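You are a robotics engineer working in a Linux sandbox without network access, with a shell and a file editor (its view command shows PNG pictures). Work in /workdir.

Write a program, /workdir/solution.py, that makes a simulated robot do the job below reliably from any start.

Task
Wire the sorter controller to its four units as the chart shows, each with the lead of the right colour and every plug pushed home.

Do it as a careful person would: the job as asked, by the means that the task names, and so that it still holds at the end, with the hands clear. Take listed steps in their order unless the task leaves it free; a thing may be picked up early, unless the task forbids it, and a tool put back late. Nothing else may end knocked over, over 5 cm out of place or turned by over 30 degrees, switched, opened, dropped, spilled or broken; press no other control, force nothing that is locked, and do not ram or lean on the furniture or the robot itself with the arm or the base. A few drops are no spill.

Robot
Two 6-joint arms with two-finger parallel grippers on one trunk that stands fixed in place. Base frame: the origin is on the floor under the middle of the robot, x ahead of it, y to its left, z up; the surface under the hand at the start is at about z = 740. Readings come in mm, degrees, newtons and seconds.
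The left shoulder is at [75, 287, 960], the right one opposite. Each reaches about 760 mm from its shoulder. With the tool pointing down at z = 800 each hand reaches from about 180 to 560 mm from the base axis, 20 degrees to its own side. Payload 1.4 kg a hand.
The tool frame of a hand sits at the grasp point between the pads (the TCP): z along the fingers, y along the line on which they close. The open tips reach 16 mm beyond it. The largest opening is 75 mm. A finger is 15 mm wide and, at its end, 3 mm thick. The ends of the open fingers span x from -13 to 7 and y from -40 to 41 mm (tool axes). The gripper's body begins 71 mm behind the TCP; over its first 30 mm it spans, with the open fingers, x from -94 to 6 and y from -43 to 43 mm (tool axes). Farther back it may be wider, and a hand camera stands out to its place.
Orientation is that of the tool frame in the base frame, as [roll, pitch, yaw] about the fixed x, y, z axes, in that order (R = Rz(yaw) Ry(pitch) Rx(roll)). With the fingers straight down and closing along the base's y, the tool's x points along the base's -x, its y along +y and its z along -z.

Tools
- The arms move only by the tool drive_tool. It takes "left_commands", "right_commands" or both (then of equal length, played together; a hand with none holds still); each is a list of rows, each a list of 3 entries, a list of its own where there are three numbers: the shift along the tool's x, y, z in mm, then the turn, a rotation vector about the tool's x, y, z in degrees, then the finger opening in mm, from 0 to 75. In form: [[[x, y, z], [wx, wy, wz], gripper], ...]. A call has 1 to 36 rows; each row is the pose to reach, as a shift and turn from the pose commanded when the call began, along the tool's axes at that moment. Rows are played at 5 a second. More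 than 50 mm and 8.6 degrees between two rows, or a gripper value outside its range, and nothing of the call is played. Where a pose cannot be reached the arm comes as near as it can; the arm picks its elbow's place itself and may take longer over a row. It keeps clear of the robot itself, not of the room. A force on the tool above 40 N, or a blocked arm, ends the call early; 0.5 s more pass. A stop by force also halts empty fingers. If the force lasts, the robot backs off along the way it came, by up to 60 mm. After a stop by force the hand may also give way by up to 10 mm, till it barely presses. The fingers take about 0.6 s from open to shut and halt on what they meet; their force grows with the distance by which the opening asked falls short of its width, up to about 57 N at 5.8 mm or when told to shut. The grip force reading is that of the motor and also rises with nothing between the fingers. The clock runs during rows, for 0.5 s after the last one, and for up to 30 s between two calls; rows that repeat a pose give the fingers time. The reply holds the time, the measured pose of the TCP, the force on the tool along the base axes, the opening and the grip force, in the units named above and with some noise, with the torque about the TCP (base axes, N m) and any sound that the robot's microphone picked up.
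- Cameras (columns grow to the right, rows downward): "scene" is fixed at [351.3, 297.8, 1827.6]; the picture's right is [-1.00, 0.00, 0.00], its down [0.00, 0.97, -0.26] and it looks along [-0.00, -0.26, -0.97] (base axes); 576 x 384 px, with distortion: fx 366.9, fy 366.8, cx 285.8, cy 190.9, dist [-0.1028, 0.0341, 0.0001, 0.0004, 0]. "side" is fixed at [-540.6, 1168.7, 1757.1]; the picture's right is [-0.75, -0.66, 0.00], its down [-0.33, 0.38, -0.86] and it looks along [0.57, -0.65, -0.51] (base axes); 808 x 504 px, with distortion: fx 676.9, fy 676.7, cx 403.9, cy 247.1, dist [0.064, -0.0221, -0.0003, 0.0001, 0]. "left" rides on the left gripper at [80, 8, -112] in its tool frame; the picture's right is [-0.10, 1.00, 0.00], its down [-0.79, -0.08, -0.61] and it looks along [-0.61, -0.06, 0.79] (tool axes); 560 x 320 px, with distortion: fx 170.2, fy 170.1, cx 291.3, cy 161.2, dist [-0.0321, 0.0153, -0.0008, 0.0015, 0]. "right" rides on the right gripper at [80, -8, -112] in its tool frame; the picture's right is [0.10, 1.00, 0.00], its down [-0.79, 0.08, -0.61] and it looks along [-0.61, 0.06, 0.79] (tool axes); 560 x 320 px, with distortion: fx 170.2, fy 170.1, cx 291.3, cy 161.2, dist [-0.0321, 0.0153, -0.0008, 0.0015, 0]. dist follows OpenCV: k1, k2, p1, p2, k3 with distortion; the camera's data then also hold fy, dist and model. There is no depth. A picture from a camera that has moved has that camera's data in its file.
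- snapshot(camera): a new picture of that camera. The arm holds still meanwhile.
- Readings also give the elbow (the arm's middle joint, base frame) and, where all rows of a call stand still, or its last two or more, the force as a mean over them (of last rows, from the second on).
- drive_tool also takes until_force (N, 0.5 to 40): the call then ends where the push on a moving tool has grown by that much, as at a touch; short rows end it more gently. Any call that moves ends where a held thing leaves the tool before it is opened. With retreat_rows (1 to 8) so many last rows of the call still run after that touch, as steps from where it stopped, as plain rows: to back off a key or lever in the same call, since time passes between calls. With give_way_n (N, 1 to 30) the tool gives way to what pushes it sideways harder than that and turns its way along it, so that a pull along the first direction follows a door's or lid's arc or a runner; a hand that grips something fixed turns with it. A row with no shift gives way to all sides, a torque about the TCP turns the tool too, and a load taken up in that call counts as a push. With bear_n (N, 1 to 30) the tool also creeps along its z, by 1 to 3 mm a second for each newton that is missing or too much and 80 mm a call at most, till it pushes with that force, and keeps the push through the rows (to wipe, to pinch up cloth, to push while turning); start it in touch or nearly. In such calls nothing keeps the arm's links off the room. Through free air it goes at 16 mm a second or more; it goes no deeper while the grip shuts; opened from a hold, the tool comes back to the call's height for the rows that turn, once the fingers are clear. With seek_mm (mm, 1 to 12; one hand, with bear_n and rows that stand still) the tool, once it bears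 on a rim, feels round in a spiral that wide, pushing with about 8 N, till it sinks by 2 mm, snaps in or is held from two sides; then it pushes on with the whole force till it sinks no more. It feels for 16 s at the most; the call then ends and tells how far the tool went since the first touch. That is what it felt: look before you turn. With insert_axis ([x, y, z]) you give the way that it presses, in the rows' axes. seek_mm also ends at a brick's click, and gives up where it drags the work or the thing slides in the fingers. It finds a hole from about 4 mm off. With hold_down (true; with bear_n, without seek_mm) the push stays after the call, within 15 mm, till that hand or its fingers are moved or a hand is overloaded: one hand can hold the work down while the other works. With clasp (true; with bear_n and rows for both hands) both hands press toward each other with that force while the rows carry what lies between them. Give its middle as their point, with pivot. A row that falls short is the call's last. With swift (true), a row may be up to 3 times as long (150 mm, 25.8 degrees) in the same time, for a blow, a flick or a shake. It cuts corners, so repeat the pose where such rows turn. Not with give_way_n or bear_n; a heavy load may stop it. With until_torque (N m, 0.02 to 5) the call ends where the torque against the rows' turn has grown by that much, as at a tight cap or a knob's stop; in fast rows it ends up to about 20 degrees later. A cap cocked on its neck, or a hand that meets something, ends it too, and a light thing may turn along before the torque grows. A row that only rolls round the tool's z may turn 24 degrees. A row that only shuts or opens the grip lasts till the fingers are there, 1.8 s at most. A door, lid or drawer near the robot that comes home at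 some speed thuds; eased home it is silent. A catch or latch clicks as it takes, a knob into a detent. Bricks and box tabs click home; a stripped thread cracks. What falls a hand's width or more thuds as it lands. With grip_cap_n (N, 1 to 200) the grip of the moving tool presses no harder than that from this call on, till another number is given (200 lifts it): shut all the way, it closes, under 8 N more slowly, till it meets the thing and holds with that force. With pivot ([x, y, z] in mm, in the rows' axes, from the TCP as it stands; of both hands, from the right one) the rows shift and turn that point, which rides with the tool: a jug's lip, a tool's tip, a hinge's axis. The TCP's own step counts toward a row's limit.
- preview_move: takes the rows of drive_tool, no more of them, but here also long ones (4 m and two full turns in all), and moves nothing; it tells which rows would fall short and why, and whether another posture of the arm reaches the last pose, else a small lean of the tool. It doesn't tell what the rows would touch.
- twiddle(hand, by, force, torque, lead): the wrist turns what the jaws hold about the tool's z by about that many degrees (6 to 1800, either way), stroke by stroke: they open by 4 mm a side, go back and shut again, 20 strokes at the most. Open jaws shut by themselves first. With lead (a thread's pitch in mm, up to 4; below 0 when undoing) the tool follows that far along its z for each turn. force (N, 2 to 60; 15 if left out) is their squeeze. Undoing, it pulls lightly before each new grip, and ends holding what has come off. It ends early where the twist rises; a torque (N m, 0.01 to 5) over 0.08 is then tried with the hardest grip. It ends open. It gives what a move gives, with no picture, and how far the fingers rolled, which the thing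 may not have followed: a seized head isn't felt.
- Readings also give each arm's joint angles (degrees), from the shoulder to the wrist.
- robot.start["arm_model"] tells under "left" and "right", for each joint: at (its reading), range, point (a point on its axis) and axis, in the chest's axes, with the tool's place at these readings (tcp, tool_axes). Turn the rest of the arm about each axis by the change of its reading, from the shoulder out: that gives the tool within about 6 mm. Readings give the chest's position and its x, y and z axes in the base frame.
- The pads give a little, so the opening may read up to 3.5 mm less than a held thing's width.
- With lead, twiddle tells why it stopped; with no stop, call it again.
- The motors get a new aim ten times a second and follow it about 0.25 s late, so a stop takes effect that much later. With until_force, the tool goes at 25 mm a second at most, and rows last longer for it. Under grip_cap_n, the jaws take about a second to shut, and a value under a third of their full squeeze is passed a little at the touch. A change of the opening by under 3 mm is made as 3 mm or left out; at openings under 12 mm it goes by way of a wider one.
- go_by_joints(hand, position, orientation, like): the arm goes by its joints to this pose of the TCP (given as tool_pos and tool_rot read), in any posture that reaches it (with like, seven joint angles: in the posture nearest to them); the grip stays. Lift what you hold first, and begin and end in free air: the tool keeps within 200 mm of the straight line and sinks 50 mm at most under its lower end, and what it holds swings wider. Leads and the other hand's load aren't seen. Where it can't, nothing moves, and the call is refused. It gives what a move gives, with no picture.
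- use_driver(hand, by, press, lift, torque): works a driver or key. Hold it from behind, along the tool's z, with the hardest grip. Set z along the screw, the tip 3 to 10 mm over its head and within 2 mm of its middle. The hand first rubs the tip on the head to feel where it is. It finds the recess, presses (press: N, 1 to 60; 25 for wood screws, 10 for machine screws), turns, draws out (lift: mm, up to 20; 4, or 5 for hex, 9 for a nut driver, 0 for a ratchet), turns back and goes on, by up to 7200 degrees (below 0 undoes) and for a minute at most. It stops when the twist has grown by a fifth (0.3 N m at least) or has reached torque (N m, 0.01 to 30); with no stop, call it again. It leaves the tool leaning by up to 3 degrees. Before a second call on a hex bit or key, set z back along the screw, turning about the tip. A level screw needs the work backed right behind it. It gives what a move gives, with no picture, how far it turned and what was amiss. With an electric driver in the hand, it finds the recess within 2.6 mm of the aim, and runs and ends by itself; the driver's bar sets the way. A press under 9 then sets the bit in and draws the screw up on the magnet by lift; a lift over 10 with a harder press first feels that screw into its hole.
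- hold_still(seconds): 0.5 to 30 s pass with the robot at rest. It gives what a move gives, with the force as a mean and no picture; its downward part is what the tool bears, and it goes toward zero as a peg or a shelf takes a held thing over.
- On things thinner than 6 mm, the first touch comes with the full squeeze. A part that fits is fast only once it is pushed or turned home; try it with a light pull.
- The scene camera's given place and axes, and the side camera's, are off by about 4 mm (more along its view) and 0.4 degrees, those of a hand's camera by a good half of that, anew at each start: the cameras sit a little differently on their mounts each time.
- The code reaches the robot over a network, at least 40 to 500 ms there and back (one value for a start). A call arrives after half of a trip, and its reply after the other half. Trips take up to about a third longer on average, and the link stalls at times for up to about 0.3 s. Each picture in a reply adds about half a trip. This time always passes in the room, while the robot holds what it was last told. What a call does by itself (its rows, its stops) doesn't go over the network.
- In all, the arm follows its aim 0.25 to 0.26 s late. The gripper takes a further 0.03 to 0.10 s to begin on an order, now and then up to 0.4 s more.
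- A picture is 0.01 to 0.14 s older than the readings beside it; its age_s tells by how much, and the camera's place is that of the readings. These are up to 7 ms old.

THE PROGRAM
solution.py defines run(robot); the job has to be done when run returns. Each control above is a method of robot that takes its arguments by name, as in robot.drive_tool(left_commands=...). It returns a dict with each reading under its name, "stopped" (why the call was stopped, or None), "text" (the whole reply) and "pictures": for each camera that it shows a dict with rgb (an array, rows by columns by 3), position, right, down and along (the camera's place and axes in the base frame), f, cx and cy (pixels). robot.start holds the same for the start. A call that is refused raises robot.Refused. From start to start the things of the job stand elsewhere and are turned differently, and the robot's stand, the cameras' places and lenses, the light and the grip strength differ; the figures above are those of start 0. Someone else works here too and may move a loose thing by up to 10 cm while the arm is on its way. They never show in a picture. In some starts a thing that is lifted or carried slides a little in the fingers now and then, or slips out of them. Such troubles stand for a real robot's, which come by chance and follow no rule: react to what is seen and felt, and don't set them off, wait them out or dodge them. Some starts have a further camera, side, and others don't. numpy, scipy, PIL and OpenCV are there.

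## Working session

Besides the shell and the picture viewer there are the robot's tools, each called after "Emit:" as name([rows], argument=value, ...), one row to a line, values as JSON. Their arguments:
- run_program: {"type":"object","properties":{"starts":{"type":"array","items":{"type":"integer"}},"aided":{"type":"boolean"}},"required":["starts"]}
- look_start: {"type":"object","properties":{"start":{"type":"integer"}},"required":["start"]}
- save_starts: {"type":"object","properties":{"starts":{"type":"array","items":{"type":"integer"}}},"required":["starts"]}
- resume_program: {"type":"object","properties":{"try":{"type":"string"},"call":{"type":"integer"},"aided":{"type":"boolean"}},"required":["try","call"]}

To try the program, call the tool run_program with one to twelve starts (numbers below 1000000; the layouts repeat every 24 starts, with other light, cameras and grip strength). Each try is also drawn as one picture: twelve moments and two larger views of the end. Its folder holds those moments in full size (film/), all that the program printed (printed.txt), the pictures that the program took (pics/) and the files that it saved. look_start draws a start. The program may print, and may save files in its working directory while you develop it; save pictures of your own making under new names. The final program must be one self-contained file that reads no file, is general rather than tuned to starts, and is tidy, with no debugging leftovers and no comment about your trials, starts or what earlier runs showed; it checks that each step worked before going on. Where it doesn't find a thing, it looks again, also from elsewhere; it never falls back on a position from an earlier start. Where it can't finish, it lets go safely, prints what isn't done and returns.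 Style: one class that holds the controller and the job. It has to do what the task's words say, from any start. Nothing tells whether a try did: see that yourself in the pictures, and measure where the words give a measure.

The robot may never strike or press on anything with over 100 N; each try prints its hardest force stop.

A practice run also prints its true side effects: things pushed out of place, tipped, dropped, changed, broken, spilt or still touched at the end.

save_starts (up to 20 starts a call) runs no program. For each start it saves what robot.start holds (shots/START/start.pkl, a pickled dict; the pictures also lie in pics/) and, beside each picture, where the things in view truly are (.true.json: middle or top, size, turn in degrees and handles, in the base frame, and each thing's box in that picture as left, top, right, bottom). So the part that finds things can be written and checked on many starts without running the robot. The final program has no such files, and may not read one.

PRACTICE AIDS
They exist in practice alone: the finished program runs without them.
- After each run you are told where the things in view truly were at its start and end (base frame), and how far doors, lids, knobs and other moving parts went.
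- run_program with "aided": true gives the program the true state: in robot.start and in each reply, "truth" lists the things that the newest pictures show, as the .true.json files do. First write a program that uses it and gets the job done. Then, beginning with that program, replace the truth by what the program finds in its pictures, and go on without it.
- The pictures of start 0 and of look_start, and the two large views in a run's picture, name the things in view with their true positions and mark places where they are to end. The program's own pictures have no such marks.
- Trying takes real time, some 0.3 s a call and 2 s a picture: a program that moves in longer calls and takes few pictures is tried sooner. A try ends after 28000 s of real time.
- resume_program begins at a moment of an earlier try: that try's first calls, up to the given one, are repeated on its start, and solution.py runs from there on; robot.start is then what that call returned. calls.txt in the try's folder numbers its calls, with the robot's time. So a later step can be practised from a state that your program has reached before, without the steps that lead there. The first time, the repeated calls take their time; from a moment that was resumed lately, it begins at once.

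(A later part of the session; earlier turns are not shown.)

```bash
cd /workdir && cat src/60_plan*
```

```text
    # ------------------------------------------------------------------ room and reach

    def socket_pose(self, socket, x=0.0, y=0.0, z=0.0):
        return self.pose((x, self.SOCKETS[socket] + y, self.SOCKET_Z + z))

    def hand_points(self, opening):
        """Points on the fingers, the gripper's body and the camera, in the tool frame."""
        shares = np.linspace(0, 0.5, 5)[:, None, None, None]
        finger = (self.FINGER[:, None] * shares + self.FINGER * (1 - shares)).reshape(-1, 3) + (0, opening / 2, 0)
        blocks = [self.grid(*np.linspace(low, high, 7).T) for low, high in self.HAND_BLOCKS]
        return np.vstack([finger, finger * (1, -1, 1), *blocks])

    @staticmethod
    def distance(points, solids):
        """How near the points come to any of the solids; below zero if inside."""
        return min(np.maximum(low - points, points - high).max(1).min() for low, high in solids)

    def clearance(self, pose, opening):
        """How far the hand keeps from the boxes, the seated plugs and the other things on the bench."""
        seated = [((-50, self.SOCKETS[socket] - 8, 30), (0, self.SOCKETS[socket] + 8, 45)) for socket in self.seated]
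        return self.distance(self.apply(pose, self.hand_points(opening)), [*self.row_solids(), *seated, *self.KEEP_OUT])

    def neighbours(self, plug):
        return [other for plugs in self.loose.values() for other in plugs if other is not plug]

    def elbow_room(self, pose, opening, plug):
        """How far the hand keeps from the loose plugs but this one."""
        points = self.apply(pose, self.hand_points(opening))
        solids = [self.body_solid(), ((-42, -4, -7), (12, 4, 4))]
        return min([50.0] + [self.distance(self.apply(np.linalg.inv(other.pose), points), solids)
                             for other in self.neighbours(plug)])

    def ease(self, hand, pose):
        """How easily a hand takes a pose; below zero if it is out of reach."""
        aim, limits = self.as_read(hand, pose), self.arms[hand].limits
        joints, miss = self.solve_joints(hand, aim)
        if miss > 1 or np.minimum(joints - limits[:, 0], limits[:, 1] - joints).min() < 5:
            return -50.0
        points = self.apply(aim, self.hand_points(0))
        margin = np.maximum(points[:, 0] - self.ROBOT_FRONT[0], points[:, 2] - self.ROBOT_FRONT[1]).min()
        return min(joints[2] - 35, 3 * (168 - joints[2]), 100.0 if margin > 0 else margin)

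    def best_hand(self, *poses):
        """The hand that takes all the poses most easily, and how easily; the one at work is preferred."""
        eases = {hand: min(self.ease(hand, pose) for pose in poses) for hand in self.HANDS}
        hand = max(eases, key=lambda hand: eases[hand] + 12 * (eases[hand] > 12 and not self.arms[hand].parked))
        return hand, eases[hand]

    def seat_pose(self, socket):
        """The tool's pose with a plug pushed home."""
        return self.hand_pose(self.apply(self.socket_pose(socket), self.GRIP))

    def new_grasp(self, **choices):
        """A way to take a plug: the plain one, but for the given choices."""
        return SimpleNamespace(**{"hand": None, "tilt": self.TILT, "slant": 1, "opening": 30, "aside": 0, "roll": 0, **choices})

    def grasp_pose(self, pose, grasp, back=0.0, up=0.0):
        """The tool's pose at the grip on a plug in that pose, or so far back and up from it."""
        yaw, pitch, _ = self.angles(pose)
        x, y, z = self.apply(pose, self.GRIP)
        lowest = 0.5 + grasp.opening / 2 * abs(np.sin(np.radians(grasp.roll)))
        tip = self.apply(self.pose((x, y, max(z, lowest)), yaw), (-back * grasp.slant, grasp.aside, up))
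        return self.hand_pose(tip, yaw, grasp.tilt + np.clip(pitch, -10, 5), grasp.roll)

    def grasp_path(self, pose, grasp):
        return [self.grasp_pose(pose, grasp, back, up) for back, up in (*self.APPROACH, (0, 0))]

    def plan_grasp(self, plug, socket):
        """The hand, its stance and its opening for a plug, or None if the fingers cannot get at it."""
        for tilt, slant in self.STANCES:
            grasp = self.new_grasp(tilt=tilt, slant=slant)
            if self.fit_fingers(plug, grasp):
                path = self.grasp_path(plug.pose, grasp)
                for poses in ([path[0], path[3], self.seat_pose(socket)], path[::3]):
                    grasp.hand, ease = self.best_hand(*poses)
                    if min(ease, self.ease(grasp.hand, path[1])) >= 0:
                        return grasp
        return None

    def fit_fingers(self, plug, grasp):
        """Sets a grasp's opening, shift and roll to suit the room round a plug; tells whether any do."""
        for rolls in ((0,), (-12, 12)):
            options = []
            for grasp.roll in rolls:
                for grasp.opening, grasp.aside in ((34, 0), (30, 0), (30, 2), (30, -2), (26, 0), (26, 2), (26, -2)):
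                    path = self.grasp_path(plug.pose, grasp)[1:]
                    if all(self.clearance(pose, grasp.opening) > 4 for pose in path[::-1]):
                        room = min(self.elbow_room(path[-1], grasp.opening, plug), grasp.opening / 2 - 8 - abs(grasp.aside))
                        options.append((room, grasp.opening, grasp.aside, grasp.roll))
            if options and max(options)[0] > 1.5:
                _, grasp.opening, grasp.aside, grasp.roll = max(options)
                return True
        return False

    def suits(self, hand, grip, socket):
        """Whether the hand can push a plug home as it holds it."""
        pose = self.socket_pose(socket) @ np.linalg.inv(grip)
        low = self.apply(pose, self.hand_points(15))[:, 2].min()
        log(self.robot.n, "   suits", f1((self.clearance(pose, 15), low, self.ease(hand, pose))))  # dbg
        return self.holds_plug(hand) and self.clearance(pose, 15) > 2 and low > 20 and self.ease(hand, pose) > -5

    # ------------------------------------------------------------------ order of work

    def colour_of(self, socket):
        return next(colour for colour, sockets in self.CHART.items() if socket in sockets)

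    def empty_sockets(self, colour):
        return [socket for socket in self.CHART[colour] if socket not in self.seated]

    def plug_for(self, socket):
        """The loose plug that belongs in a socket, as it was last seen, or None."""
        colour = self.colour_of(socket)
        plugs, (inner, outer) = self.loose[colour], self.CHART[colour]
        side = np.sign(self.SOCKETS[outer])
        plugs = sorted(plugs, key=lambda plug: side * plug.pose[1, 3])
        if len(plugs) == 1 and len(self.empty_sockets(colour)) == 2:
            return plugs[0] if (side * plugs[0].pose[1, 3] > 215) == (socket == outer) else None
        return plugs[0 if socket == inner else -1] if plugs else None

    def lane_gap(self, socket, pose):
        """How far the grip on a plug in that pose is from the lead that hangs from a socket."""
        x, y, _ = self.apply(pose, self.GRIP)
        return np.hypot(min(x + 85, 0), y - self.SOCKETS[socket])

    def covers(self, socket, pose):
        """From 0 to 1, how much the lead from a socket would be in the way of a plug in that pose."""
        return np.clip((50 - self.lane_gap(socket, pose)) / 15, 0, 1)

    def crossed(self, view, plug):
        """The share of a plug's body that other leads lie across."""
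        top = self.apply(plug.pose, self.grid(np.arange(-26, 5, 2.0), (-5, 0, 5), [8]))
        return self.sample(view.others[plug.colour], self.pixels(view, top)).mean()

    def free_spot(self, plug, socket, hand):
        """A clear place near the boxes for a plug, from which a hand can take it to its socket."""
        def cost(spot):
            x, y = spot[:2, 3]
            crowd = sum(max(0, 55 - np.hypot((x - other.pose[0, 3]) / 2, y - other.pose[1, 3]))
                        for other in self.neighbours(plug))
            lanes = sum(self.covers(other, spot) for other in self.SOCKETS if other != socket)
            stretch = max(0, abs(y - partner) - 320)
            ways = 0.2 * abs(y - self.SOCKETS[socket]) + 0.4 * abs(y - plug.pose[1, 3])
            return 6 * crowd + 200 * lanes + 3 * stretch + ways - x

        partner = sum(self.SOCKETS[other] for other in self.CHART[plug.colour] if other != socket)
        spots = sorted((self.pose((x, y, 7)) for x, y in self.grid((-45, -65, -85), np.arange(-430, 431, 5.0))), key=cost)
        for spot in spots[:60]:
            pose = self.hand_pose(self.apply(spot, self.GRIP))
            if self.ease(hand, pose) > 0 and self.best_hand(pose, self.seat_pose(socket))[1] > 0:
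                return spot
        return spots[0]

    def cost(self, socket):
        """What speaks against filling a socket next.

        The units' ends come first, for they drag no other plug along; if it can be helped,
        no lead is hung or drawn over a loose plug.
        """
        plug, cost = self.plug_for(socket), 2.0 * self.failures[socket]
        if plug is None:
            return cost - 3
        low, high = sorted((plug.pose[1, 3], self.SOCKETS[socket]))
        for other in self.neighbours(plug):
            cost += 3 * self.covers(socket, other.pose) + 1.2 * (low < other.pose[1, 3] < high)
        inner, outer = self.CHART[plug.colour]
        cost += (socket == inner) * (2.5 if outer in self.seated else 5.5) + 5 * self.crossed(plug.view, plug)
        cost -= np.interp(plug.pose[0, 3], (-140, -90), (0.7, 0)) + 12 * self.stranded(plug)
        return cost + 0.4 * self.arms[self.HANDS[int(self.SOCKETS[socket] < 0)]].parked

    def stranded(self, plug):
        """Whether a plug lies at the bench's edge or deep among the boxes, where later leads would cut it off."""
        x, y = plug.pose[:2, 3]
        return bool(x < -152 or (x > 12 and abs(y) < 352))

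    def open_sockets(self):
        return [socket for socket in self.SOCKETS
                if socket not in self.seated and self.failures[socket] < self.MOST_FAILURES]

    def next_step(self):
        """The socket whose plug is next, and whether that goes in or only out of the way."""
        socket = min(self.open_sockets(), key=self.cost)
        plug = self.plug_for(socket)
        for other in self.open_sockets() if plug is not None else ():
            in_lane = self.plug_for(other) if other != socket else None
            if in_lane is not None and self.covers(socket, in_lane.pose) > 0.5 and self.shifts[other] < 3:
                return socket if self.stranded(plug) else other, False
        return socket, True
```

```bash
cd /workdir && cat src/70_find*
```

```text
    # ------------------------------------------------------------------ searching

    def view_pose(self, x, y):
        """A pose from which the hand's camera has a good view of a place on the bench."""
        return self.hand_pose((np.clip(x - 85, -175, -45), np.clip(y, -430, 430), self.FREE_HEIGHT),
                              0, np.interp(x, (-170, -70), (18, 30)))

    def view_from(self, pose, hand=None):
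        """Looks from a pose and notes the plugs that lie in view."""
        hand = hand or self.best_hand(pose)[0]
        self.travel(hand, pose, 75.0)
        view = self.look(hand)
        if view.placed:
            self.note_loose(view)
        log(self.robot.n, "view", hand, f1(self.tip(hand)), "%.2f" % view.match.agree, *["%s%s%.1f(%d,%d,%d,%d)" % (c[0], "*" * (p.view is view), p.score, *p.pose[:2, 3], *self.angles(p.pose)[:2]) for c in self.CHART for p in self.loose[c]])  # dbg
        return view

    def note_loose(self, view):
        """Brings the list of loose plugs up to date; what a far view shows counts for less."""
        for colour, known in self.loose.items():
            wanted, fresh = len(self.empty_sockets(colour)), []
            for plug in self.find_plugs(view, colour) if wanted else ():
                if self.in_plain_view(view, plug.pose):
                    fresh.append(plug)
                elif all(self.apart(plug, other) > 35 for other in known):
                    plug.score -= 0.2
                    fresh.append(plug)
            for plug in known:
                plug.score -= 0.3 * self.in_plain_view(view, plug.pose)
            plugs = []
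            for plug in sorted(fresh + known, key=lambda plug: -plug.score - 0.3 * (plug.view is view)):
                if plug.score > 1.2 and all(self.apart(plug, other) > (24 if plug.view is other.view else 110)
                                            for other in plugs):
                    plugs.append(plug)
            self.loose[colour] = plugs[:wanted]

    def in_plain_view(self, view, pose):
        """Whether a plug in that pose would show whole, near and away from the picture's rim."""
        ends = self.apply(pose, [(5, 0, 5), (-14, 0, 5), (-45, 0, 5)])
        seen = self.apply(np.linalg.inv(view.pose), ends[1])
        return bool(np.linalg.norm(seen) < 350 and self.unit(seen)[2] > 0.68
                    and self.sample(view.free, self.pixels(view, ends)).min() > 0.9)

    def locate(self, socket):
        """The plug for a socket, just seen from near by; it is searched for if it is not where it was."""
        plug = self.plug_for(socket)
        expected = plug.pose[:2, 3] if plug else (-40, np.clip(1.6 * self.SOCKETS[socket], -400, 400))
        places = sorted(self.SEARCH, key=lambda place: np.hypot(*np.subtract(place, expected)))[:10]
        visited = None
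        for _ in range(16):
            if plug is not None and plug is not visited:
                pose, grasp = self.view_pose(*plug.pose[:2, 3]), self.plan_grasp(plug, socket)
                hand = grasp.hand if grasp and self.ease(grasp.hand, pose) > 0 else None
                view, visited = self.view_from(pose, hand), plug
                plug = self.plug_for(socket)
                if plug is not None and plug.view is view and (self.apart(plug, visited) < 60 or not places):
                    return plug
            elif places:
                self.view_from(self.view_pose(*places.pop(0)))
                plug = self.plug_for(socket)
        return None

    def follow_plug(self, view, plug):
        """Updates a plug's pose from a close picture; tells whether it still seems to lie there."""
        seen = [other for other in self.find_plugs(view, plug.colour, plug.pose[:2, 3], 45) if other.score > 1.4]
        fits = [self.refine(view, other) for other in [plug] + seen[:1]]
        pose, agree = max(fits, key=lambda fit: fit[1])
        log(self.robot.n, "   follow", "%.2f" % view.match.agree, *[f1(p[:3, 3]) + f1(self.angles(p)) + "%.2f" % a for p, a in fits], *["%.2f" % o.score for o in seen])  # dbg
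        if agree > 0.68:
            plug.pose = pose
        elif seen and self.apart(seen[0], plug) > 6:
            plug.pose = seen[0].pose
        return bool(seen) or agree > (0.3 if plug.colour == "white" else 0.55)

    def inspect(self, y):
        """Looks down on the sockets round that place and notes how far their plugs stand out."""
        pose = self.hand_pose((-50, y, self.FREE_HEIGHT), 0, 22)
        hand = self.best_hand(pose)[0]
        self.travel(hand, pose, 75.0)
        view = self.look(hand)
        if not view.placed:
            return
        for socket in [socket for socket in self.seated if abs(self.SOCKETS[socket] - y) < 100]:
            pose, agree, share = self.measure_seat(view, socket)
            log(self.robot.n, "   seat", socket, "%.1f %.2f %.2f row %.2f" % (-pose[0, 3], agree, share, view.match.agree))  # dbg
            if agree > 0.55 and share > 0.25:
                self.seated[socket] = -pose[0, 3]
            elif share < 0.25:
                del self.seated[socket]
        self.note_loose(view)

    def measure_seat(self, view, socket):
        """The pose of a socket's plug, how well its edges agree, and how much of its colour shows."""
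        prior = np.diag([0.005, 0.015, 0.03, 2, 0.5, 0.3]) ** 2
        fits = [self.fit(view, self.plug_edges, np.linalg.inv(view.pose) @ self.socket_pose(socket, -gap), prior, (2, 1.5))
                for gap in (0, 3, 6, 9)]
        found = max(fits, key=lambda fit: fit.agree + 0.03 * (fit is fits[0]))
        top = self.project(view, self.apply(found.pose, self.grid((-22, -14, -6), (-4, 0, 4), [7])))
        return view.pose @ found.pose, found.agree, self.sample(view.colours[self.colour_of(socket)], top).mean()

    def trace(self, plug):
        """The course of a plug's lead in the picture that showed it: x, y, heading and how well it shows."""
        view, step = plug.view, 6.0
        signs = np.where((view.unblocked > 0) & (view.boxes == 0), view.colours[plug.colour], 0.25)
        signs = cv2.GaussianBlur(np.float32(signs), (0, 0), 0.7)
        starts = self.grid(np.arange(-6, 7, 2.0), np.radians(np.arange(-20, 21, 10.0)))
        places = self.apply(plug.pose, [(-40, aside, 0) for aside in starts[:, 0]])[:, :2]
        paths = np.c_[places, np.radians(self.angles(plug.pose)[0]) + starts[:, 1], np.zeros(len(starts))][:, None]
        scores, bends = np.zeros(len(paths)), np.radians([-18, -9, -3, 3, 9, 18])
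        for number in range(26):
            paths, scores = np.repeat(paths, len(bends), 0), (scores[:, None] - 2 * bends ** 2).ravel()
            heading = paths[:, -1, 2] + np.resize(bends, len(paths))
            places = paths[:, -1, :2] - step * np.c_[np.cos(heading), np.sin(heading)]
            shown = self.sample(signs, self.pixels(view, np.c_[places, np.full(len(places), max(2.5, 6.0 - number))]))
            paths = np.concatenate([paths, np.c_[places, heading, shown][:, None]], axis=1)
            order = np.argsort(-(scores + shown))
            distinct = np.unique(np.round(paths[order, -1, :3] / (1.5, 1.5, 0.15)), axis=0, return_index=True)[1]
            kept = order[np.sort(distinct)[:80]]
            paths, scores = paths[kept], (scores + shown)[kept]
        course = paths[0, 1:]
        course[:, 2] = np.degrees(np.convolve(np.pad(course[:, 2], 1, "edge"), np.ones(3) / 3, "valid"))
        return course
```

```bash
cd /workdir && cat src/80_job*
```

```text
    # ------------------------------------------------------------------ handling plugs

    def holds_plug(self, hand):
        return 11.0 < self.reading[hand + "_width"] < 17.5

    def let_go(self, hand, opening=28.0):
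        """Opens the fingers and draws the hand back and up."""
        self.set_fingers(hand, opening, grip_cap_n=200)
        x = self.tip(hand)[0]
        self.move(hand, self.pose((-4 if x > -120 else 4, 0, 22)) @ self.tool(hand), *self.way_up(hand), step=16)

    def hover(self, hand, pose, opening):
        """Takes the empty hand to a pose in free air; one that was parked gets its bearings there."""
        was_parked = self.arms[hand].parked
        self.travel(hand, pose, opening)
        if was_parked:
            self.look(hand)

    def pick(self, plug, grasp):
        """Takes a plug from the bench; gives its pose in the tool frame, or None."""
        hand = grasp.hand
        self.hover(hand, self.grasp_path(plug.pose, grasp)[0], grasp.opening)
        for station, step in ((1, 24), (2, 8)):
            self.move(hand, self.grasp_path(plug.pose, grasp)[station], step=step)
            if not self.follow_plug(self.look(hand), plug) or not self.fit_fingers(plug, grasp):
                return None
            self.arms[hand].opening = grasp.opening
        if not self.close_on(plug.pose, grasp):
            return None
        view = self.look(hand)
        grip = np.linalg.inv(self.tool(hand)) @ plug.pose
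        squared = self.pose(self.apply(grip, (-19, 0, 0)) * (1, 0, 1)) @ np.diag([-1.0, 1, -1, 1])
        pitch = np.degrees(np.arctan2(-grip[2, 0], -grip[0, 0]))
        return self.measure_grip(view, squared @ self.pose(pitch=pitch) @ self.pose((19, 0, 0)), ())

    def close_on(self, pose, grasp):
        """Goes the last of the way to a plug and shuts the fingers; tells whether they hold it."""
        hand = grasp.hand
        for _ in range(3):
            self.move(hand, self.grasp_pose(pose, grasp), step=6)
            self.look(hand)
            miss = self.apply(np.linalg.inv(pose), self.tip(hand)) - self.GRIP
            log(self.robot.n, "   miss", f1(miss), self.reading[hand + "_wrist_force"])  # dbg
            if -3.5 < miss[0] < 3.5 and abs(miss[1] - grasp.aside) < 4 and miss[2] < 2.5:
                break
        if miss[2] < 6.5:
            self.set_fingers(hand, 0.0, grip_cap_n=200)
            log(self.robot.n, "   shut", self.reading[hand + "_width"], self.reading[hand + "_grasp_force"])  # dbg
        if not self.holds_plug(hand):
            self.let_go(hand, grasp.opening)
        return self.holds_plug(hand)

    def measure_grip(self, view, grip, slips=((0, 2.5), (0, -2.5), (-12, 0), (-6, 0), (6, 0), (12, -1), (18, -2))):
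        """Where the held plug sits in the tool frame; it may have slipped from its grip by a pitch and a rise."""
        def fitted(start, spread):
            found = self.fit(view, self.plug_edges, np.linalg.inv(view.on_tool) @ start, np.diag(spread) ** 2,
                             (2.5, 2, 1.5), np.ones_like(view.free))
            return view.on_tool @ found.pose, found.agree

        def merit(fit):
            slip = np.linalg.inv(grip) @ fit[0]
            odds = 0.03 * abs(self.angles(slip)[1]) + 0.05 * abs(slip[2, 3]) + 0.5 * max(0, slip[2, 3] - 2)
            return np.log(self.cross_edges(view, fit[0]) + 0.025).sum() + fit[1] - odds

        fits = [fitted(grip @ self.pose((0, y, 0)), (0.01, 0.01, 0.01, 0.3, 1.2, 0.5)) for y in (0, -2.2, 2.2)]
        best = max(fits, key=lambda fit: fit[1] + 0.05 * (fit is fits[0]))
        grip = grip @ self.pose((0, (np.linalg.inv(grip) @ best[0])[1, 3], 0))
        fits = [fitted(grip, (0.01, 0.035, 0.01, 1.0, 0.7, 1.2))]
        fits += [fitted(grip @ self.pose((0, 0, rise), 0, pitch), (0.01, 0.06, 0.01, 0.7, 0.7, 1.2)) for pitch, rise in slips]
        found, agree = max(fits, key=lambda fit: merit(fit) + 0.25 * (fit is fits[0]))
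        D = np.linalg.inv(grip) @ found; log(self.robot.n, "   grip", f1(D[:3, 3]), f1(self.angles(D)), "%.2f" % agree, "tip", f1(self.apply(np.linalg.inv(found), self.FINGERTIP)), "row %.2f" % view.match.agree); self.robot.note("grip", view.pose @ np.linalg.inv(view.on_tool) @ found)  # dbg
        return found if agree > 0.5 else grip

    def cross_edges(self, view, grip):
        """The contrast at the three edges of a held plug that tell its pitch."""
        contrasts = []
        for x, z, across in ((-0.4, 6.6, (1, 3, 5)), (-27.6, 6.6, (4, 5, 6)), (-27.6, -6.6, (4, 5, 6))):
            edge = self.grid([x], np.sort(np.outer((-1, 1), across), None), [z])
            pixels = self.project(view, self.apply(np.linalg.inv(view.on_tool) @ grip, edge))
            normal = 0.8 * self.unit(pixels[-1] - pixels[0])[::-1] * (-1, 1)
            sides = [self.sample(view.tone, pixels + way * normal, cv2.INTER_CUBIC) for way in (1, -1)]
            contrasts.append(np.linalg.norm(np.mean(sides[0] - sides[1], axis=0)))
        return np.array(contrasts)

    def carry(self, hand, grip, place, crossed=False):
        """Takes the held plug over the others to a pose; a crossed one is first drawn out from under the lead."""
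        stations = [self.tool(hand) @ grip]
        if crossed and stations[0][0, 3] > -95:
            stations.append(self.pose((0, 0, 2)) @ stations[0] @ self.pose((-32, 0, 0)))
        x, y, z = stations[-1][:3, 3]
        back = min(x - 12, -55) if x > -100 else x + 6
        height = self.CARRY_HEIGHT if abs(y - place[1, 3]) > 15 else max(place[2, 3], 30) + 5
        stations.append(self.pose((back - x, 0, max(0, 30 - z))) @ stations[-1])
        stations.append(self.pose((0, 0, height - stations[-1][2, 3])) @ stations[-1])
        stations.append(self.pose((min(0, -65 - place[0, 3]), 0, height - place[2, 3])) @ place)
        self.move(hand, *[station @ np.linalg.inv(grip) for station in (*stations[1:], place)], step=18)
        return self.holds_plug(hand)

    def put_down(self, hand, grip, plug, socket, crossed=False):
        """Lays the held plug on a clear place, to be taken afresh."""
        tilt = np.degrees(np.arctan2(grip[2, 0], -grip[2, 2]))
        spot = self.free_spot(plug, socket, hand) @ self.pose(pitch=np.clip(tilt, 20, 42) - tilt)
        lowest = np.vstack([self.grid(*zip(*self.body_solid())), self.apply(np.linalg.inv(grip), self.FINGERTIP)])
        spot[2, 3] += 1 - self.apply(spot, lowest)[:, 2].min()
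        log(self.robot.n, "put down", f1(spot[:3, 3]), round(tilt))  # dbg
        if self.carry(hand, grip, self.pose((0, 0, 14)) @ spot, crossed):
            self.look(hand)
            self.move(hand, spot @ np.linalg.inv(grip), step=6)
        self.release(hand, grip, plug)

    def release(self, hand, grip, plug):
        """Lets go, and expects the plug on the bench below the hand."""
        plug.pose = self.pose((*(self.tool(hand) @ grip)[:2, 3], 7))
        self.let_go(hand, 30.0)

    def haul(self, plug, socket):
        """Draws a plug that the fingers cannot get at to a clear place by its lead."""
        view, course, options = plug.view, self.trace(plug), []
        shown = np.convolve(course[:, 3], np.ones(5) / 5, "same")
        for number, (x, y, heading, _) in enumerate(course):
            around = self.apply(self.pose((x, y, 3), heading), self.grid(np.arange(-12, 13, 3.0), np.arange(-20, 21, 2.0), [0]))
            crowd = self.sample(view.others[plug.colour], self.pixels(view, around)).mean()
            cost = 6 * number + 1500 * crowd + 100 * (1 - shown[number])
            if number > 2 and shown[number] > 0.35 and crowd < 0.12 and x > -205:
                options += [(cost + abs(skew) + abs(roll) - tilt, number, self.hand_pose((x, y, 0), heading + skew, tilt, roll))
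                            for skew in (0, -20, 20, -35, 35) for roll in (0, -15, 15) for tilt in (25, 5)]
        for _, number, pose in sorted(options, key=lambda option: option[0])[:400]:
            above = self.pose((0, 0, 30)) @ pose
            if min(self.clearance(pose, 30), self.clearance(above, 30), self.elbow_room(pose, 30, None) + 2) > 5:
                hand, ease = self.best_hand(pose)
                if ease > 0:
                    log(self.robot.n, "haul", hand, number, f1(course[number]), f1(self.angles(pose)))  # dbg
                    return self.pull(hand, pose, plug, 46 + 6 * number, self.free_spot(plug, socket, hand))
        log(self.robot.n, "no haul", f1(shown))  # dbg
        return False

    def pull(self, hand, pose, plug, length, spot):
        """Pinches a lead with the hand in that pose, so far behind its plug, and draws the plug to a spot."""
        self.hover(hand, self.pose((0, 0, self.FREE_HEIGHT)) @ pose, 30.0)
        for up, step in ((25, 16), (-2, 6)):
            self.move(hand, self.pose((0, 0, up)) @ pose, step=step)
            self.look(hand)
        if self.tip(hand)[2] > 0.5:
            self.move(hand, self.pose((0, 0, -4)) @ pose, step=6)
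        width = self.set_fingers(hand, 0.0, grip_cap_n=20)
        log(self.robot.n, "   pinch", width, f1(self.tip(hand)))  # dbg
        pinched = 0.8 < width < 4.8
        if pinched:
            back = min(length, spot[0, 3] + 175)
            aside = np.sqrt(length ** 2 - back ** 2) * np.sign(self.tip(hand)[1] - plug.pose[1, 3])
            end = self.hand_pose((spot[0, 3] - back, spot[1, 3] + aside, 10), 0, 12)
            self.move(hand, self.pose((-15, 0, 10)) @ pose, end, step=12)
            plug.pose = spot
        self.let_go(hand, 30.0)
        return pinched

    # ------------------------------------------------------------------ plugging in

    def pin_place(self, hand, pin, socket):
        """Where the pin's end is, from the middle of the socket's mouth."""
        return (np.linalg.inv(self.socket_pose(socket)) @ self.tool(hand) @ pin)[:3, 3]

    def press_pin(self, hand, pin, socket, places, pushes):
        poses = [self.socket_pose(socket, *place) @ np.linalg.inv(pin) for place in places]
        return self.press(hand, poses, pushes, pin[:3, 3])

    def feel_for_socket(self, hand, pin, socket, height, side):
        """Rubs the pin to and fro over the box's face toward a height; tells whether the socket caught it."""
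        x, y, z = self.pin_place(hand, pin, socket)
        sweep = side * np.r_[8 * np.sin(np.arange(1, 18) * np.pi / 4), 11, 13, 13]
        heights = np.interp(np.arange(len(sweep)), (1, 14), (z, height))
        self.press_pin(hand, pin, socket, np.c_[np.full(len(sweep), x), sweep, heights], np.full(len(sweep), 2.5))
        log(self.robot.n, "   feel", height, f1((x, y, z)), f1(self.pin_place(hand, pin, socket)))  # dbg
        return abs(self.pin_place(hand, pin, socket)[1]) < 3.8

    def push(self, hand, pin, socket, force):
        """One straight push that rises to a force and falls off again; tells whether nothing stopped it."""
        places = self.pin_place(hand, pin, socket) + np.outer((0, 1, 2, 4, 4, 4, 4, 4), (1, 0, 0))
        went_on = self.press_pin(hand, pin, socket, places, np.array([0.15, 0.45, 0.75, 1, 1, 0.65, 0.3, 0.1]) * force)
        log(self.robot.n, "   push", force, f1(self.pin_place(hand, pin, socket)), self.heard)  # dbg
        return went_on

    def push_home(self, hand, pin, socket):
        """Pushes the caught pin in, harder each time; tells whether it went in at all."""
        start = self.pin_place(hand, pin, socket)[0]
        for force in (22, 26, 30):
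            went_on = self.push(hand, pin, socket, force)
            advance = self.pin_place(hand, pin, socket)[0] - start
            if "snap" in self.heard or not went_on or advance < 1.8:
                break
        return "snap" in self.heard or advance >= 1.8

    def leave_seated(self, hand, pin, socket):
        """Takes the push off a plug, lets go and looks how it sits."""
        self.press_pin(hand, pin, socket, [self.pin_place(hand, pin, socket)] * 2, (0, 0))
        self.let_go(hand)
        self.seated[socket] = 0.0 if "snap" in self.heard else self.seated.get(socket, 5.0)
        self.inspect(self.SOCKETS[socket] + (40 if hand == "left" else -40))

    def insert(self, hand, grip, socket):
        """Brings the held plug into its socket; gives its pin's pose in the tool frame, or None."""
        for _ in range(2):
            grip[:] = self.measure_grip(self.look(hand), grip)
            pin = grip @ self.pose((self.PIN[self.colour_of(socket)], 0, 0))
            if not self.suits(hand, grip, socket):
                return None
            self.move(hand, self.socket_pose(socket, -7) @ np.linalg.inv(pin), step=7)
            trim = (self.pin_place(hand, pin, socket) - (-7, 0, 0)) * 0.6
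            self.look(hand)
            self.heard.discard("snap")
            self.move(hand, self.socket_pose(socket, *(-trim + (1, 0, 0))) @ np.linalg.inv(pin), step=2.5)
            log(self.robot.n, "   trim", f1(trim))  # dbg
            for number, height in enumerate((0, 2.5, -2.5, 5, -5)):
                if self.feel_for_socket(hand, pin, socket, height, (-1) ** number) and self.push_home(hand, pin, socket):
                    return pin
                if not self.holds_plug(hand) or self.arms[hand].adrift:
                    break
            self.draw_back(hand, grip, socket)
        return None

    def draw_back(self, hand, grip, socket):
        """Draws the held plug straight back from its socket."""
        places = (self.socket_pose(socket, self.STAND_OFF[0]), self.socket_pose(socket, *self.STAND_OFF))
        self.move(hand, *[place @ np.linalg.inv(grip) for place in places], step=7)
        if self.arms[hand].adrift:
            self.resync(hand)

    def take_seated(self, socket):
        """Grips the plug in a socket; gives the hand and the plug's pose in the tool frame, or None for that."""
        pose = self.socket_pose(socket, -max(0.0, self.seated[socket]))
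        grasp = self.new_grasp(hand=self.best_hand(self.seat_pose(socket))[0])
        self.hover(grasp.hand, self.grasp_pose(pose, grasp, 25, 80), grasp.opening)
        self.move(grasp.hand, self.grasp_pose(pose, grasp, 8, 20), step=16)
        self.look(grasp.hand)
        return grasp.hand, np.linalg.inv(self.tool(grasp.hand)) @ pose if self.close_on(pose, grasp) else None

    def push_again(self, socket):
        """Pushes home a plug that stands out of its socket."""
        log(self.robot.n, "== push again", socket, self.reading["t"])  # dbg
        self.heard.discard("snap")
        hand, grip = self.take_seated(socket)
        if grip is None:
            self.inspect(self.SOCKETS[socket])
            return
        pin = grip @ self.pose((self.PIN[self.colour_of(socket)], 0, 0))
        for force in (24, 30):
            if not self.push(hand, pin, socket, force) or "snap" in self.heard:
                break
        self.leave_seated(hand, pin, socket)

    def unplug(self, socket):
        """Takes a plug out again and lays it aside."""
        log(self.robot.n, "== unplug", socket, self.reading["t"])  # dbg
        hand, grip = self.take_seated(socket)
        if grip is not None:
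            self.draw_back(hand, grip, socket)
            plug = SimpleNamespace(colour=self.colour_of(socket), pose=self.tool(hand) @ grip)
            if self.holds_plug(hand) and plug.pose[0, 3] < -20:
                self.put_down(hand, grip, plug, socket)
            else:
                self.let_go(hand)
        self.heard.discard("pop")
        self.inspect(self.SOCKETS[socket])

    # ------------------------------------------------------------------ the job

    def handle(self, socket, plug, plug_in):
        """One try at bringing a plug into its socket, or out of the way; tells whether the job got further."""
        log(self.robot.n, "== connect" if plug_in else "== shift", socket, self.reading["t"])  # dbg
        grasp = self.plan_grasp(plug, socket)
        above = [other for other in self.seated if self.lane_gap(other, plug.pose) < (26 if grasp else 45)]
        if above:
            self.unplug(above[0])
            return False
        if grasp is None or self.misses[socket] >= 3:
            self.misses[socket] = 0
            self.shifts[socket] += 1
            return self.haul(plug, socket) and self.shifts[socket] < 3
        log(self.robot.n, "pick", vars(grasp), "%.2f" % self.crossed(plug.view, plug))  # dbg
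        hand, crossed, grip = grasp.hand, self.crossed(plug.view, plug) > 0.08, self.pick(plug, grasp)
        if grip is None:
            self.misses[socket] += 1
            return False
        if not (plug_in and self.suits(hand, grip, socket)):
            self.put_down(hand, grip, plug, socket, crossed)
            return not plug_in or grasp.tilt < 30
        arrived = self.carry(hand, grip, self.socket_pose(socket, *self.STAND_OFF), crossed)
        pin = self.insert(hand, grip, socket) if arrived else None
        if pin is not None:
            self.loose[plug.colour] = [other for other in self.loose[plug.colour] if other is not plug]
            self.leave_seated(hand, pin, socket)
        elif self.holds_plug(hand):
            plug.pose = self.socket_pose(socket)
            self.put_down(hand, grip, plug, socket)
        else:
            self.release(hand, grip, plug)
        return socket in self.seated

    def fill_next(self):
        """Looks at the plug that is next, and handles the one that is next after that look."""
        planned = self.next_step()[0]
        socket, plug_in, plug = planned, True, self.locate(planned)
        if plug is not None:
            socket, plug_in = self.next_step()
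            plug = plug if socket == planned else self.locate(socket)
        self.shifts[socket] += not plug_in
        if plug is None:
            self.failures[socket] += 3
        elif not self.handle(socket, plug, plug_in):
            self.failures[socket] += 1

    def inspect_row(self):
        self.heard.discard("pop")
        for y in sorted((240, 0, -240), reverse=self.arms["right"].parked):
            self.inspect(y)

    def proud(self, gap):
        """The sockets, worth another try, whose plugs stand out farther than that."""
        return [socket for socket in self.seated if self.seated[socket] > gap and self.failures[socket] < self.MOST_FAILURES]

    def find_bench(self):
        """Finds the row of boxes and looks along it at the leads; tells whether it was found."""
        for camera in [camera for camera in ("scene", "side", "scene") if camera in self.robot.start["pictures"]]:
            row, score = self.find_row(camera)
            log(self.robot.n, "row", camera, f1(row[:3, 3]), "%.2f" % score)  # dbg
            if score > 0.8:
                self.row = row
                views = [self.view_from(self.view_pose(-90, y), self.HANDS[y < 0]) for y in (370, 100, -100, -370)]
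                if any(view.placed for view in views):
                    return True
            for hand in self.HANDS:
                self.park(hand)
        return False

    def fill_sockets(self):
        """Works until a look along the whole row shows every plug home, or nothing is left to try."""
        inspected = False
        for _ in range(self.MOST_STEPS):
            proud = self.proud(self.HOME if inspected else self.HOME + 1)
            if "pop" in self.heard or not (proud or self.open_sockets() or inspected):
                self.inspect_row()
                inspected = True
                continue
            if proud:
                self.failures[proud[0]] += 2
                self.push_again(proud[0])
            elif self.open_sockets():
                self.fill_next()
            else:
                return
            inspected = False

    def wire(self):
        try:
            if self.find_bench():
                self.fill_sockets()
            for hand in self.HANDS:
                self.park(hand)
        except self.robot.Refused as refusal:
            print("A move was refused:", refusal)
            for hand in self.HANDS:
                self.let_go(hand)
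        undone = [socket for socket in self.SOCKETS if self.seated.get(socket, np.inf) > self.HOME]
        print("Not plugged home: " + ", ".join(undone) if undone else "All eight plugs are home.")
        log("END", self.reading["t"], undone, self.failures, self.shifts)  # dbg
```

```bash
cd /workdir && cat mk.py t_plan.py sm.py lay.py views.py dev.py show.py; ls src; ls runs | tail -30
```

```text
"""build solution.py: no argument = final (debug lines stripped), else with the recorder and exp/ARG.py"""
import sys, dev
s=dev.source()
if len(sys.argv)>1:
    s+=open('exp/rec.py').read()+open(f'exp/{sys.argv[1]}.py').read()
else:
    s=''.join(l for l in s.splitlines(True) if not l.rstrip().endswith('# dbg'))+open('exp/final.py').read()
compile(s,'solution.py','exec'); open('solution.py','w').write(s); print(len(s.splitlines()),'lines')
"""dry run of the order of work on the true layouts"""
from lay import *
import time
for k in range(24):
    J=layout(k); J.crossed=lambda v,p:0; out=[]; t0=time.time()
    for h in J.HANDS: J.arms[h].parked=h=='left'
    while J.open_sockets() and len(out)<16:
        s,go=J.next_step(); p=J.plug_for(s); g=J.plan_grasp(p,s); J.shifts[s]+=not go
        above=[o for o in J.seated if J.lane_gap(o,p.pose)<(26 if g else 45)]
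        if above: out.append('UNPLUG'+above[0]); break
        h=g.hand if g else J.HANDS[int(p.pose[1,3]<0)]
        for hh in J.HANDS: J.arms[hh].parked=hh!=h
        tag=''
        if g:
            J.reading=dict(J.reading); J.reading[h+'_width']=14
            grip=np.linalg.inv(J.grasp_pose(p.pose,g))@p.pose; go=go and J.suits(h,grip,s); tag=h[0]+('' if (g.tilt,g.slant,g.opening,g.roll)==(38,1,34,0) else f'[{g.tilt},{g.slant},{g.opening},{g.roll}]')
        if g and go: J.seated[s]=0; J.loose[p.colour]=[q for q in J.loose[p.colour] if q is not p]; out.append(s[:3]+tag)
        else:
            p.pose=J.free_spot(p,s,h); out.append(('*' if g else 'HAUL')+s[:3]+tag+'(%d,%d)'%tuple(p.pose[:2,3]))
    print(k,*out,'%.0fs'%(time.time()-t0))
"""short account of runs"""
import sys,re,glob
for pat in sys.argv[1:]:
  for f in sorted(glob.glob(f'runs/{pat}/log.txt')):
    out=[]
    for l in open(f):
        w=l.split()
        if '==' in l: out.append(f"\n {w[0]} {' '.join(w[2:-1]).replace('connect ','')}:")
        elif w[0]=='END' or 'Traceback' in l or 'Error' in l: out.append('\n'+l.strip())
        elif len(w)<2: pass
        elif w[1]=='pick':
            d=eval(l[l.index('{'):l.index('}')+1]); out.append(d['hand'][0]+(str([d[k] for k in('tilt','slant','opening','aside','roll')]).replace(' ','') if (d['tilt'],d['slant'],d['opening'],d['roll'])!=(38,1,34,0) else '')+('X' if float(w[-1])>.08 else ''))
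        elif w[1]=='shut': out.append('w'+w[2])
        elif w[1]=='grip':
            p=float(re.findall(r'\[([^\]]*)\]',l)[1].split()[1])
            if abs(p)>4: out.append('pitch%d'%p)
        elif w[1]=='feel': out.append('f')
        elif w[1]=='push': out.append('p'+w[2]+('!' if 'snap' in l else ''))
        elif w[1]=='STOP': out.append('STOP('+' '.join(w[2:])[:28]+')')
        elif w[1]=='heard' and 'snap' not in l: out.append('HEARD('+' '.join(w[2:])[:24]+')')
        elif w[1] in('haul','no'): out.append(' '.join(w[1:4]))
        elif w[1]=='pinch': out.append('pinch'+w[2])
        elif w[1]=='put': out.append('put'+','.join(w[3:5]).replace('.0',''))
        elif w[1]=='seat' and (float(w[3])>1.6 or float(w[4])<.6 or float(w[5])<.5): out.append('seat'+','.join(w[2:6]))
    t=' '.join(out); t=re.sub(r'\n (\d+) (\w+): (\w)(\S*) w1[345]\.\d f( p2\d)* p(\d+)! (?=\n)',r'\1\2\4 ok, ',t)
    print(f.split('/')[1],t)
"""the 24 layouts with the true plugs as the program's knowledge"""
from dev import *
from t_truth import plugs,rows
import json
m=load(); S=m.SorterWiring
def layout(k):
    st=pickle.load(open(f'shots/{k}/start.pkl','rb')); J=S(Fake(st)); J.row=S.pose((rows[k][0],rows[k][1],740))
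    T=[]
    for cam in('scene','side','left','right'):
        p=f'shots/{k}/pics/000_{cam}.true.json'
        if os.path.exists(p):
            j=json.load(open(p)); T+=j if isinstance(j,list) else j.get('things',j.get('truth'))
    for c,f,a,p in plugs({'truth':T},rows[k]):
        if all(np.linalg.norm(q.pose[:3,3]-f)>5 for q in J.loose[c]): J.loose[c].append(types.SimpleNamespace(colour=c,pose=S.pose(f,a,p),score=2,view=None,covered=0,shifts=0))
    return J
if __name__=='__main__':
  for k in range(24):
    J=layout(k); out=[]
    for s in S.SOCKETS:
        p=J.plug_for(s)
        if p is None: out.append(s+' unknown'); continue
        plan=J.plan_grasp(p); g=J.grasp_pose(p.pose); h,e=J.best_hand(g,J.grasp_pose(J.socket_pose(s)))
        if plan is None or e<8 or plan[0]<34 or abs(S.angles(p.pose)[1])>4: out.append('%s(%d,%d,%d,%d|%d) %s c%.0f e%.0f'%(s,*p.pose[:3,3],*S.angles(p.pose)[:2],plan,J.clearance(g,26),e))
    print(k,*out,sep='  ')
"""hand views of recorded runs with the camera poses that the program found, and the truth"""
from dev import *
from t_truth import plugs,row_of
from montage import mont
m=load(); S=m.SorterWiring
def notes(run):
    f=open(f'runs/{run}/notes.pkl','rb'); out=[]
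    while True:
        try: out.append(pickle.load(f))
        except EOFError: return out
def views(run,want=lambda n,tip,width:True):
    R=records(run); row=row_of(run); f=Fake(R[0][2]); J=S(f); looks={n:v for n,t,v in notes(run) if t=='look'}; known={}
    for n,(name,kw,o) in enumerate(R):
        if isinstance(o,str): continue
        if name!='snapshot' and 't' in o: J.reading=o
        if n in looks:
            P,T,agree,placed,seated=looks[n][:5]; h=kw['camera']
            if not want(n,S.apply(T,S.FINGERTIP),J.reading[h+'_width']): continue
            f.next=o; v=J.hand_view(h); v.pose=P; v.tool=T; J.seated=dict.fromkeys(seated,0.); v.placed=placed
            v.match=types.SimpleNamespace(agree=agree); v.n=n; v.hand=h; v.width=J.reading[h+'_width']
            J.sort_colours(v,J.bench_mask(v)); J.mark_white(v); J.mark_crossings(v)
            v.truth=[(c,S.pose(p,a,t)) for c,p,a,t in plugs(o,row)]
            yield J,v
def runs(*pats): return sorted(os.path.basename(d) for p in pats for d in glob.glob(f'runs/{p}*'))
"""offline helpers: assemble the class, replay saved pictures"""
import glob, pickle, types, numpy as np, cv2, os
np.set_printoptions(precision=2,suppress=True,linewidth=200)
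def source(parts=None):
    return ''.join(open(f).read() for f in sorted(glob.glob('/workdir/src/*.py')))
def load():
    m=types.ModuleType('sol'); m.log=lambda *a:(print(*a) if m.verbose else None); m.verbose=False; m.f1=lambda a:'[' + ' '.join('%.1f' % x for x in a) + ']'; exec(compile(source(),'/workdir/v/asm.py','exec'),m.__dict__); open('/workdir/v/asm.py','w').write(source()); return m
class Fake:
    def __init__(s,start): s.start=start; s.next=None
    n=0
    def note(s,*a): pass
    def snapshot(s,camera): return s.next
def draw(J,view,edges,pose,im,k,col=(0,255,0)):
    e=edges(np.linalg.inv(pose)[:3,3],1.5); uv=J.project(view,J.apply(pose,e[:,:3]))
    for a in uv:
        if a[0]>-999: cv2.circle(im,tuple(np.int32(((a+.5)*k-.5)*8)),7,col,-1,cv2.LINE_AA,3)
def big(view,k): return cv2.resize(np.uint8(255*view.rgb[...,::-1]**.8),None,fx=k,fy=k,interpolation=cv2.INTER_CUBIC)
def records(run):
    f=open(glob.glob(f'/workdir/runs/{run}/rec.pkl')[0],'rb'); out=[]
    while True:
        try: out.append(pickle.load(f))
        except EOFError: return [r for r in out if not isinstance(r[2],str)]
class Replay:
    class Refused(Exception): pass
    class Ended(BaseException): pass
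    def __init__(s,run): s.rec=records(run); s.start=s.rec[0][2]; s.n=0
    def note(s,*a): pass
    def __getattr__(s,name):
        def call(**kw):
            s.n+=1
            if s.n>=len(s.rec) or s.rec[s.n][0]!=name: raise s.Ended(f'{s.n} {name}')
            o=s.rec[s.n][2]
            if isinstance(o,str): raise s.Refused(o)
            return o
        return call
def replay_views(m,run,upto=10**9):
    """runs look() over every hand picture of a recorded run"""
    R=records(run); f=Fake(R[0][2]); J=m.SorterWiring(f); out={}
    for n,(name,kw,o) in enumerate(R[:upto+1]):
        if n==0 or isinstance(o,str): continue
        if name=='snapshot':
            f.next=o
            if kw['camera']=='scene': J.row,_=J.find_row('scene')
            elif kw['camera'] in J.HANDS: out[n]=J.look(kw['camera']); out[n].tool=J.tool(kw['camera']); out[n].reading=J.reading
        elif 't' in o: J.reading=o
    return J,out
def zoom(J,v,P,K=8,size=(300,220),extra=()):
    im=big(v,K); 
    raw=im.copy(); draw(J,v,J.plug_edges,np.linalg.inv(v.pose)@P,im,K)
    for pts in extra:
        for a in J.pixels(v,J.apply(P,pts)): cv2.circle(im,tuple(np.int32((a+.5)*K)),2,(255,0,255),-1)
    c=np.int32(J.pixels(v,J.apply(P,[(-14,0,0)]))[0]*K); c=np.clip(c,size,[560*K-size[0],320*K-size[1]])
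    return [i[c[1]-size[1]:c[1]+size[1],c[0]-size[0]:c[0]+size[0]][::-1,::-1] for i in (raw,im)]
"""show.py RUN n1 n2 ... : crops of the hand pictures of a recorded run"""
from dev import *
from montage import mont
import sys
def crop(o,n,K=3,box=(75,215,200,380)):
    c,p=list(o['pictures'].items())[0]; im=p['rgb'][...,::-1]
    if c in('left','right'): im=im[::-1,::-1]
    if box: im=im[box[0]:box[1],box[2]:box[3]]
    im=cv2.resize(np.uint8(255*(im/255.)**.8),None,fx=K,fy=K,interpolation=cv2.INTER_CUBIC); cv2.putText(im,f'{n}{c[0]}',(3,16),0,.6,(255,0,255),2); return im
if __name__=='__main__':
    R=records(sys.argv[1]); full='f' in sys.argv; ns=[int(a) for a in sys.argv[2:] if a!='f']
    near=lambda n:next(k for k in range(n,0,-1) if R[k][0]=='snapshot')
    ims=[crop(R[near(n)][2],near(n),1,None) if full else crop(R[near(n)][2],near(n),2.5,(100,240,190,370)) for n in ns]
    cv2.imwrite('/workdir/v/a.png',mont(ims,min(len(ims),3 if full else 4)))
00_head.py
10_geo.py
20_arm.py
30_motion.py
40_view.py
50_plugs.py
60_plan.py
70_find.py
80_job.py
007_start11
007_start2
007_start3
007_start4
007_start5
007_start6
007_start7
007_start8
007_start9
008_start2
009_start2
010_start2
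010_start7
011_start2
012_start12
012_start19
012_start2
012_start20
013_start0
013_start12
013_start20
013_start7
014_start3
015_start3
016_start12
016_start20
016_start3
016_start5
016_start7
016_start9
```

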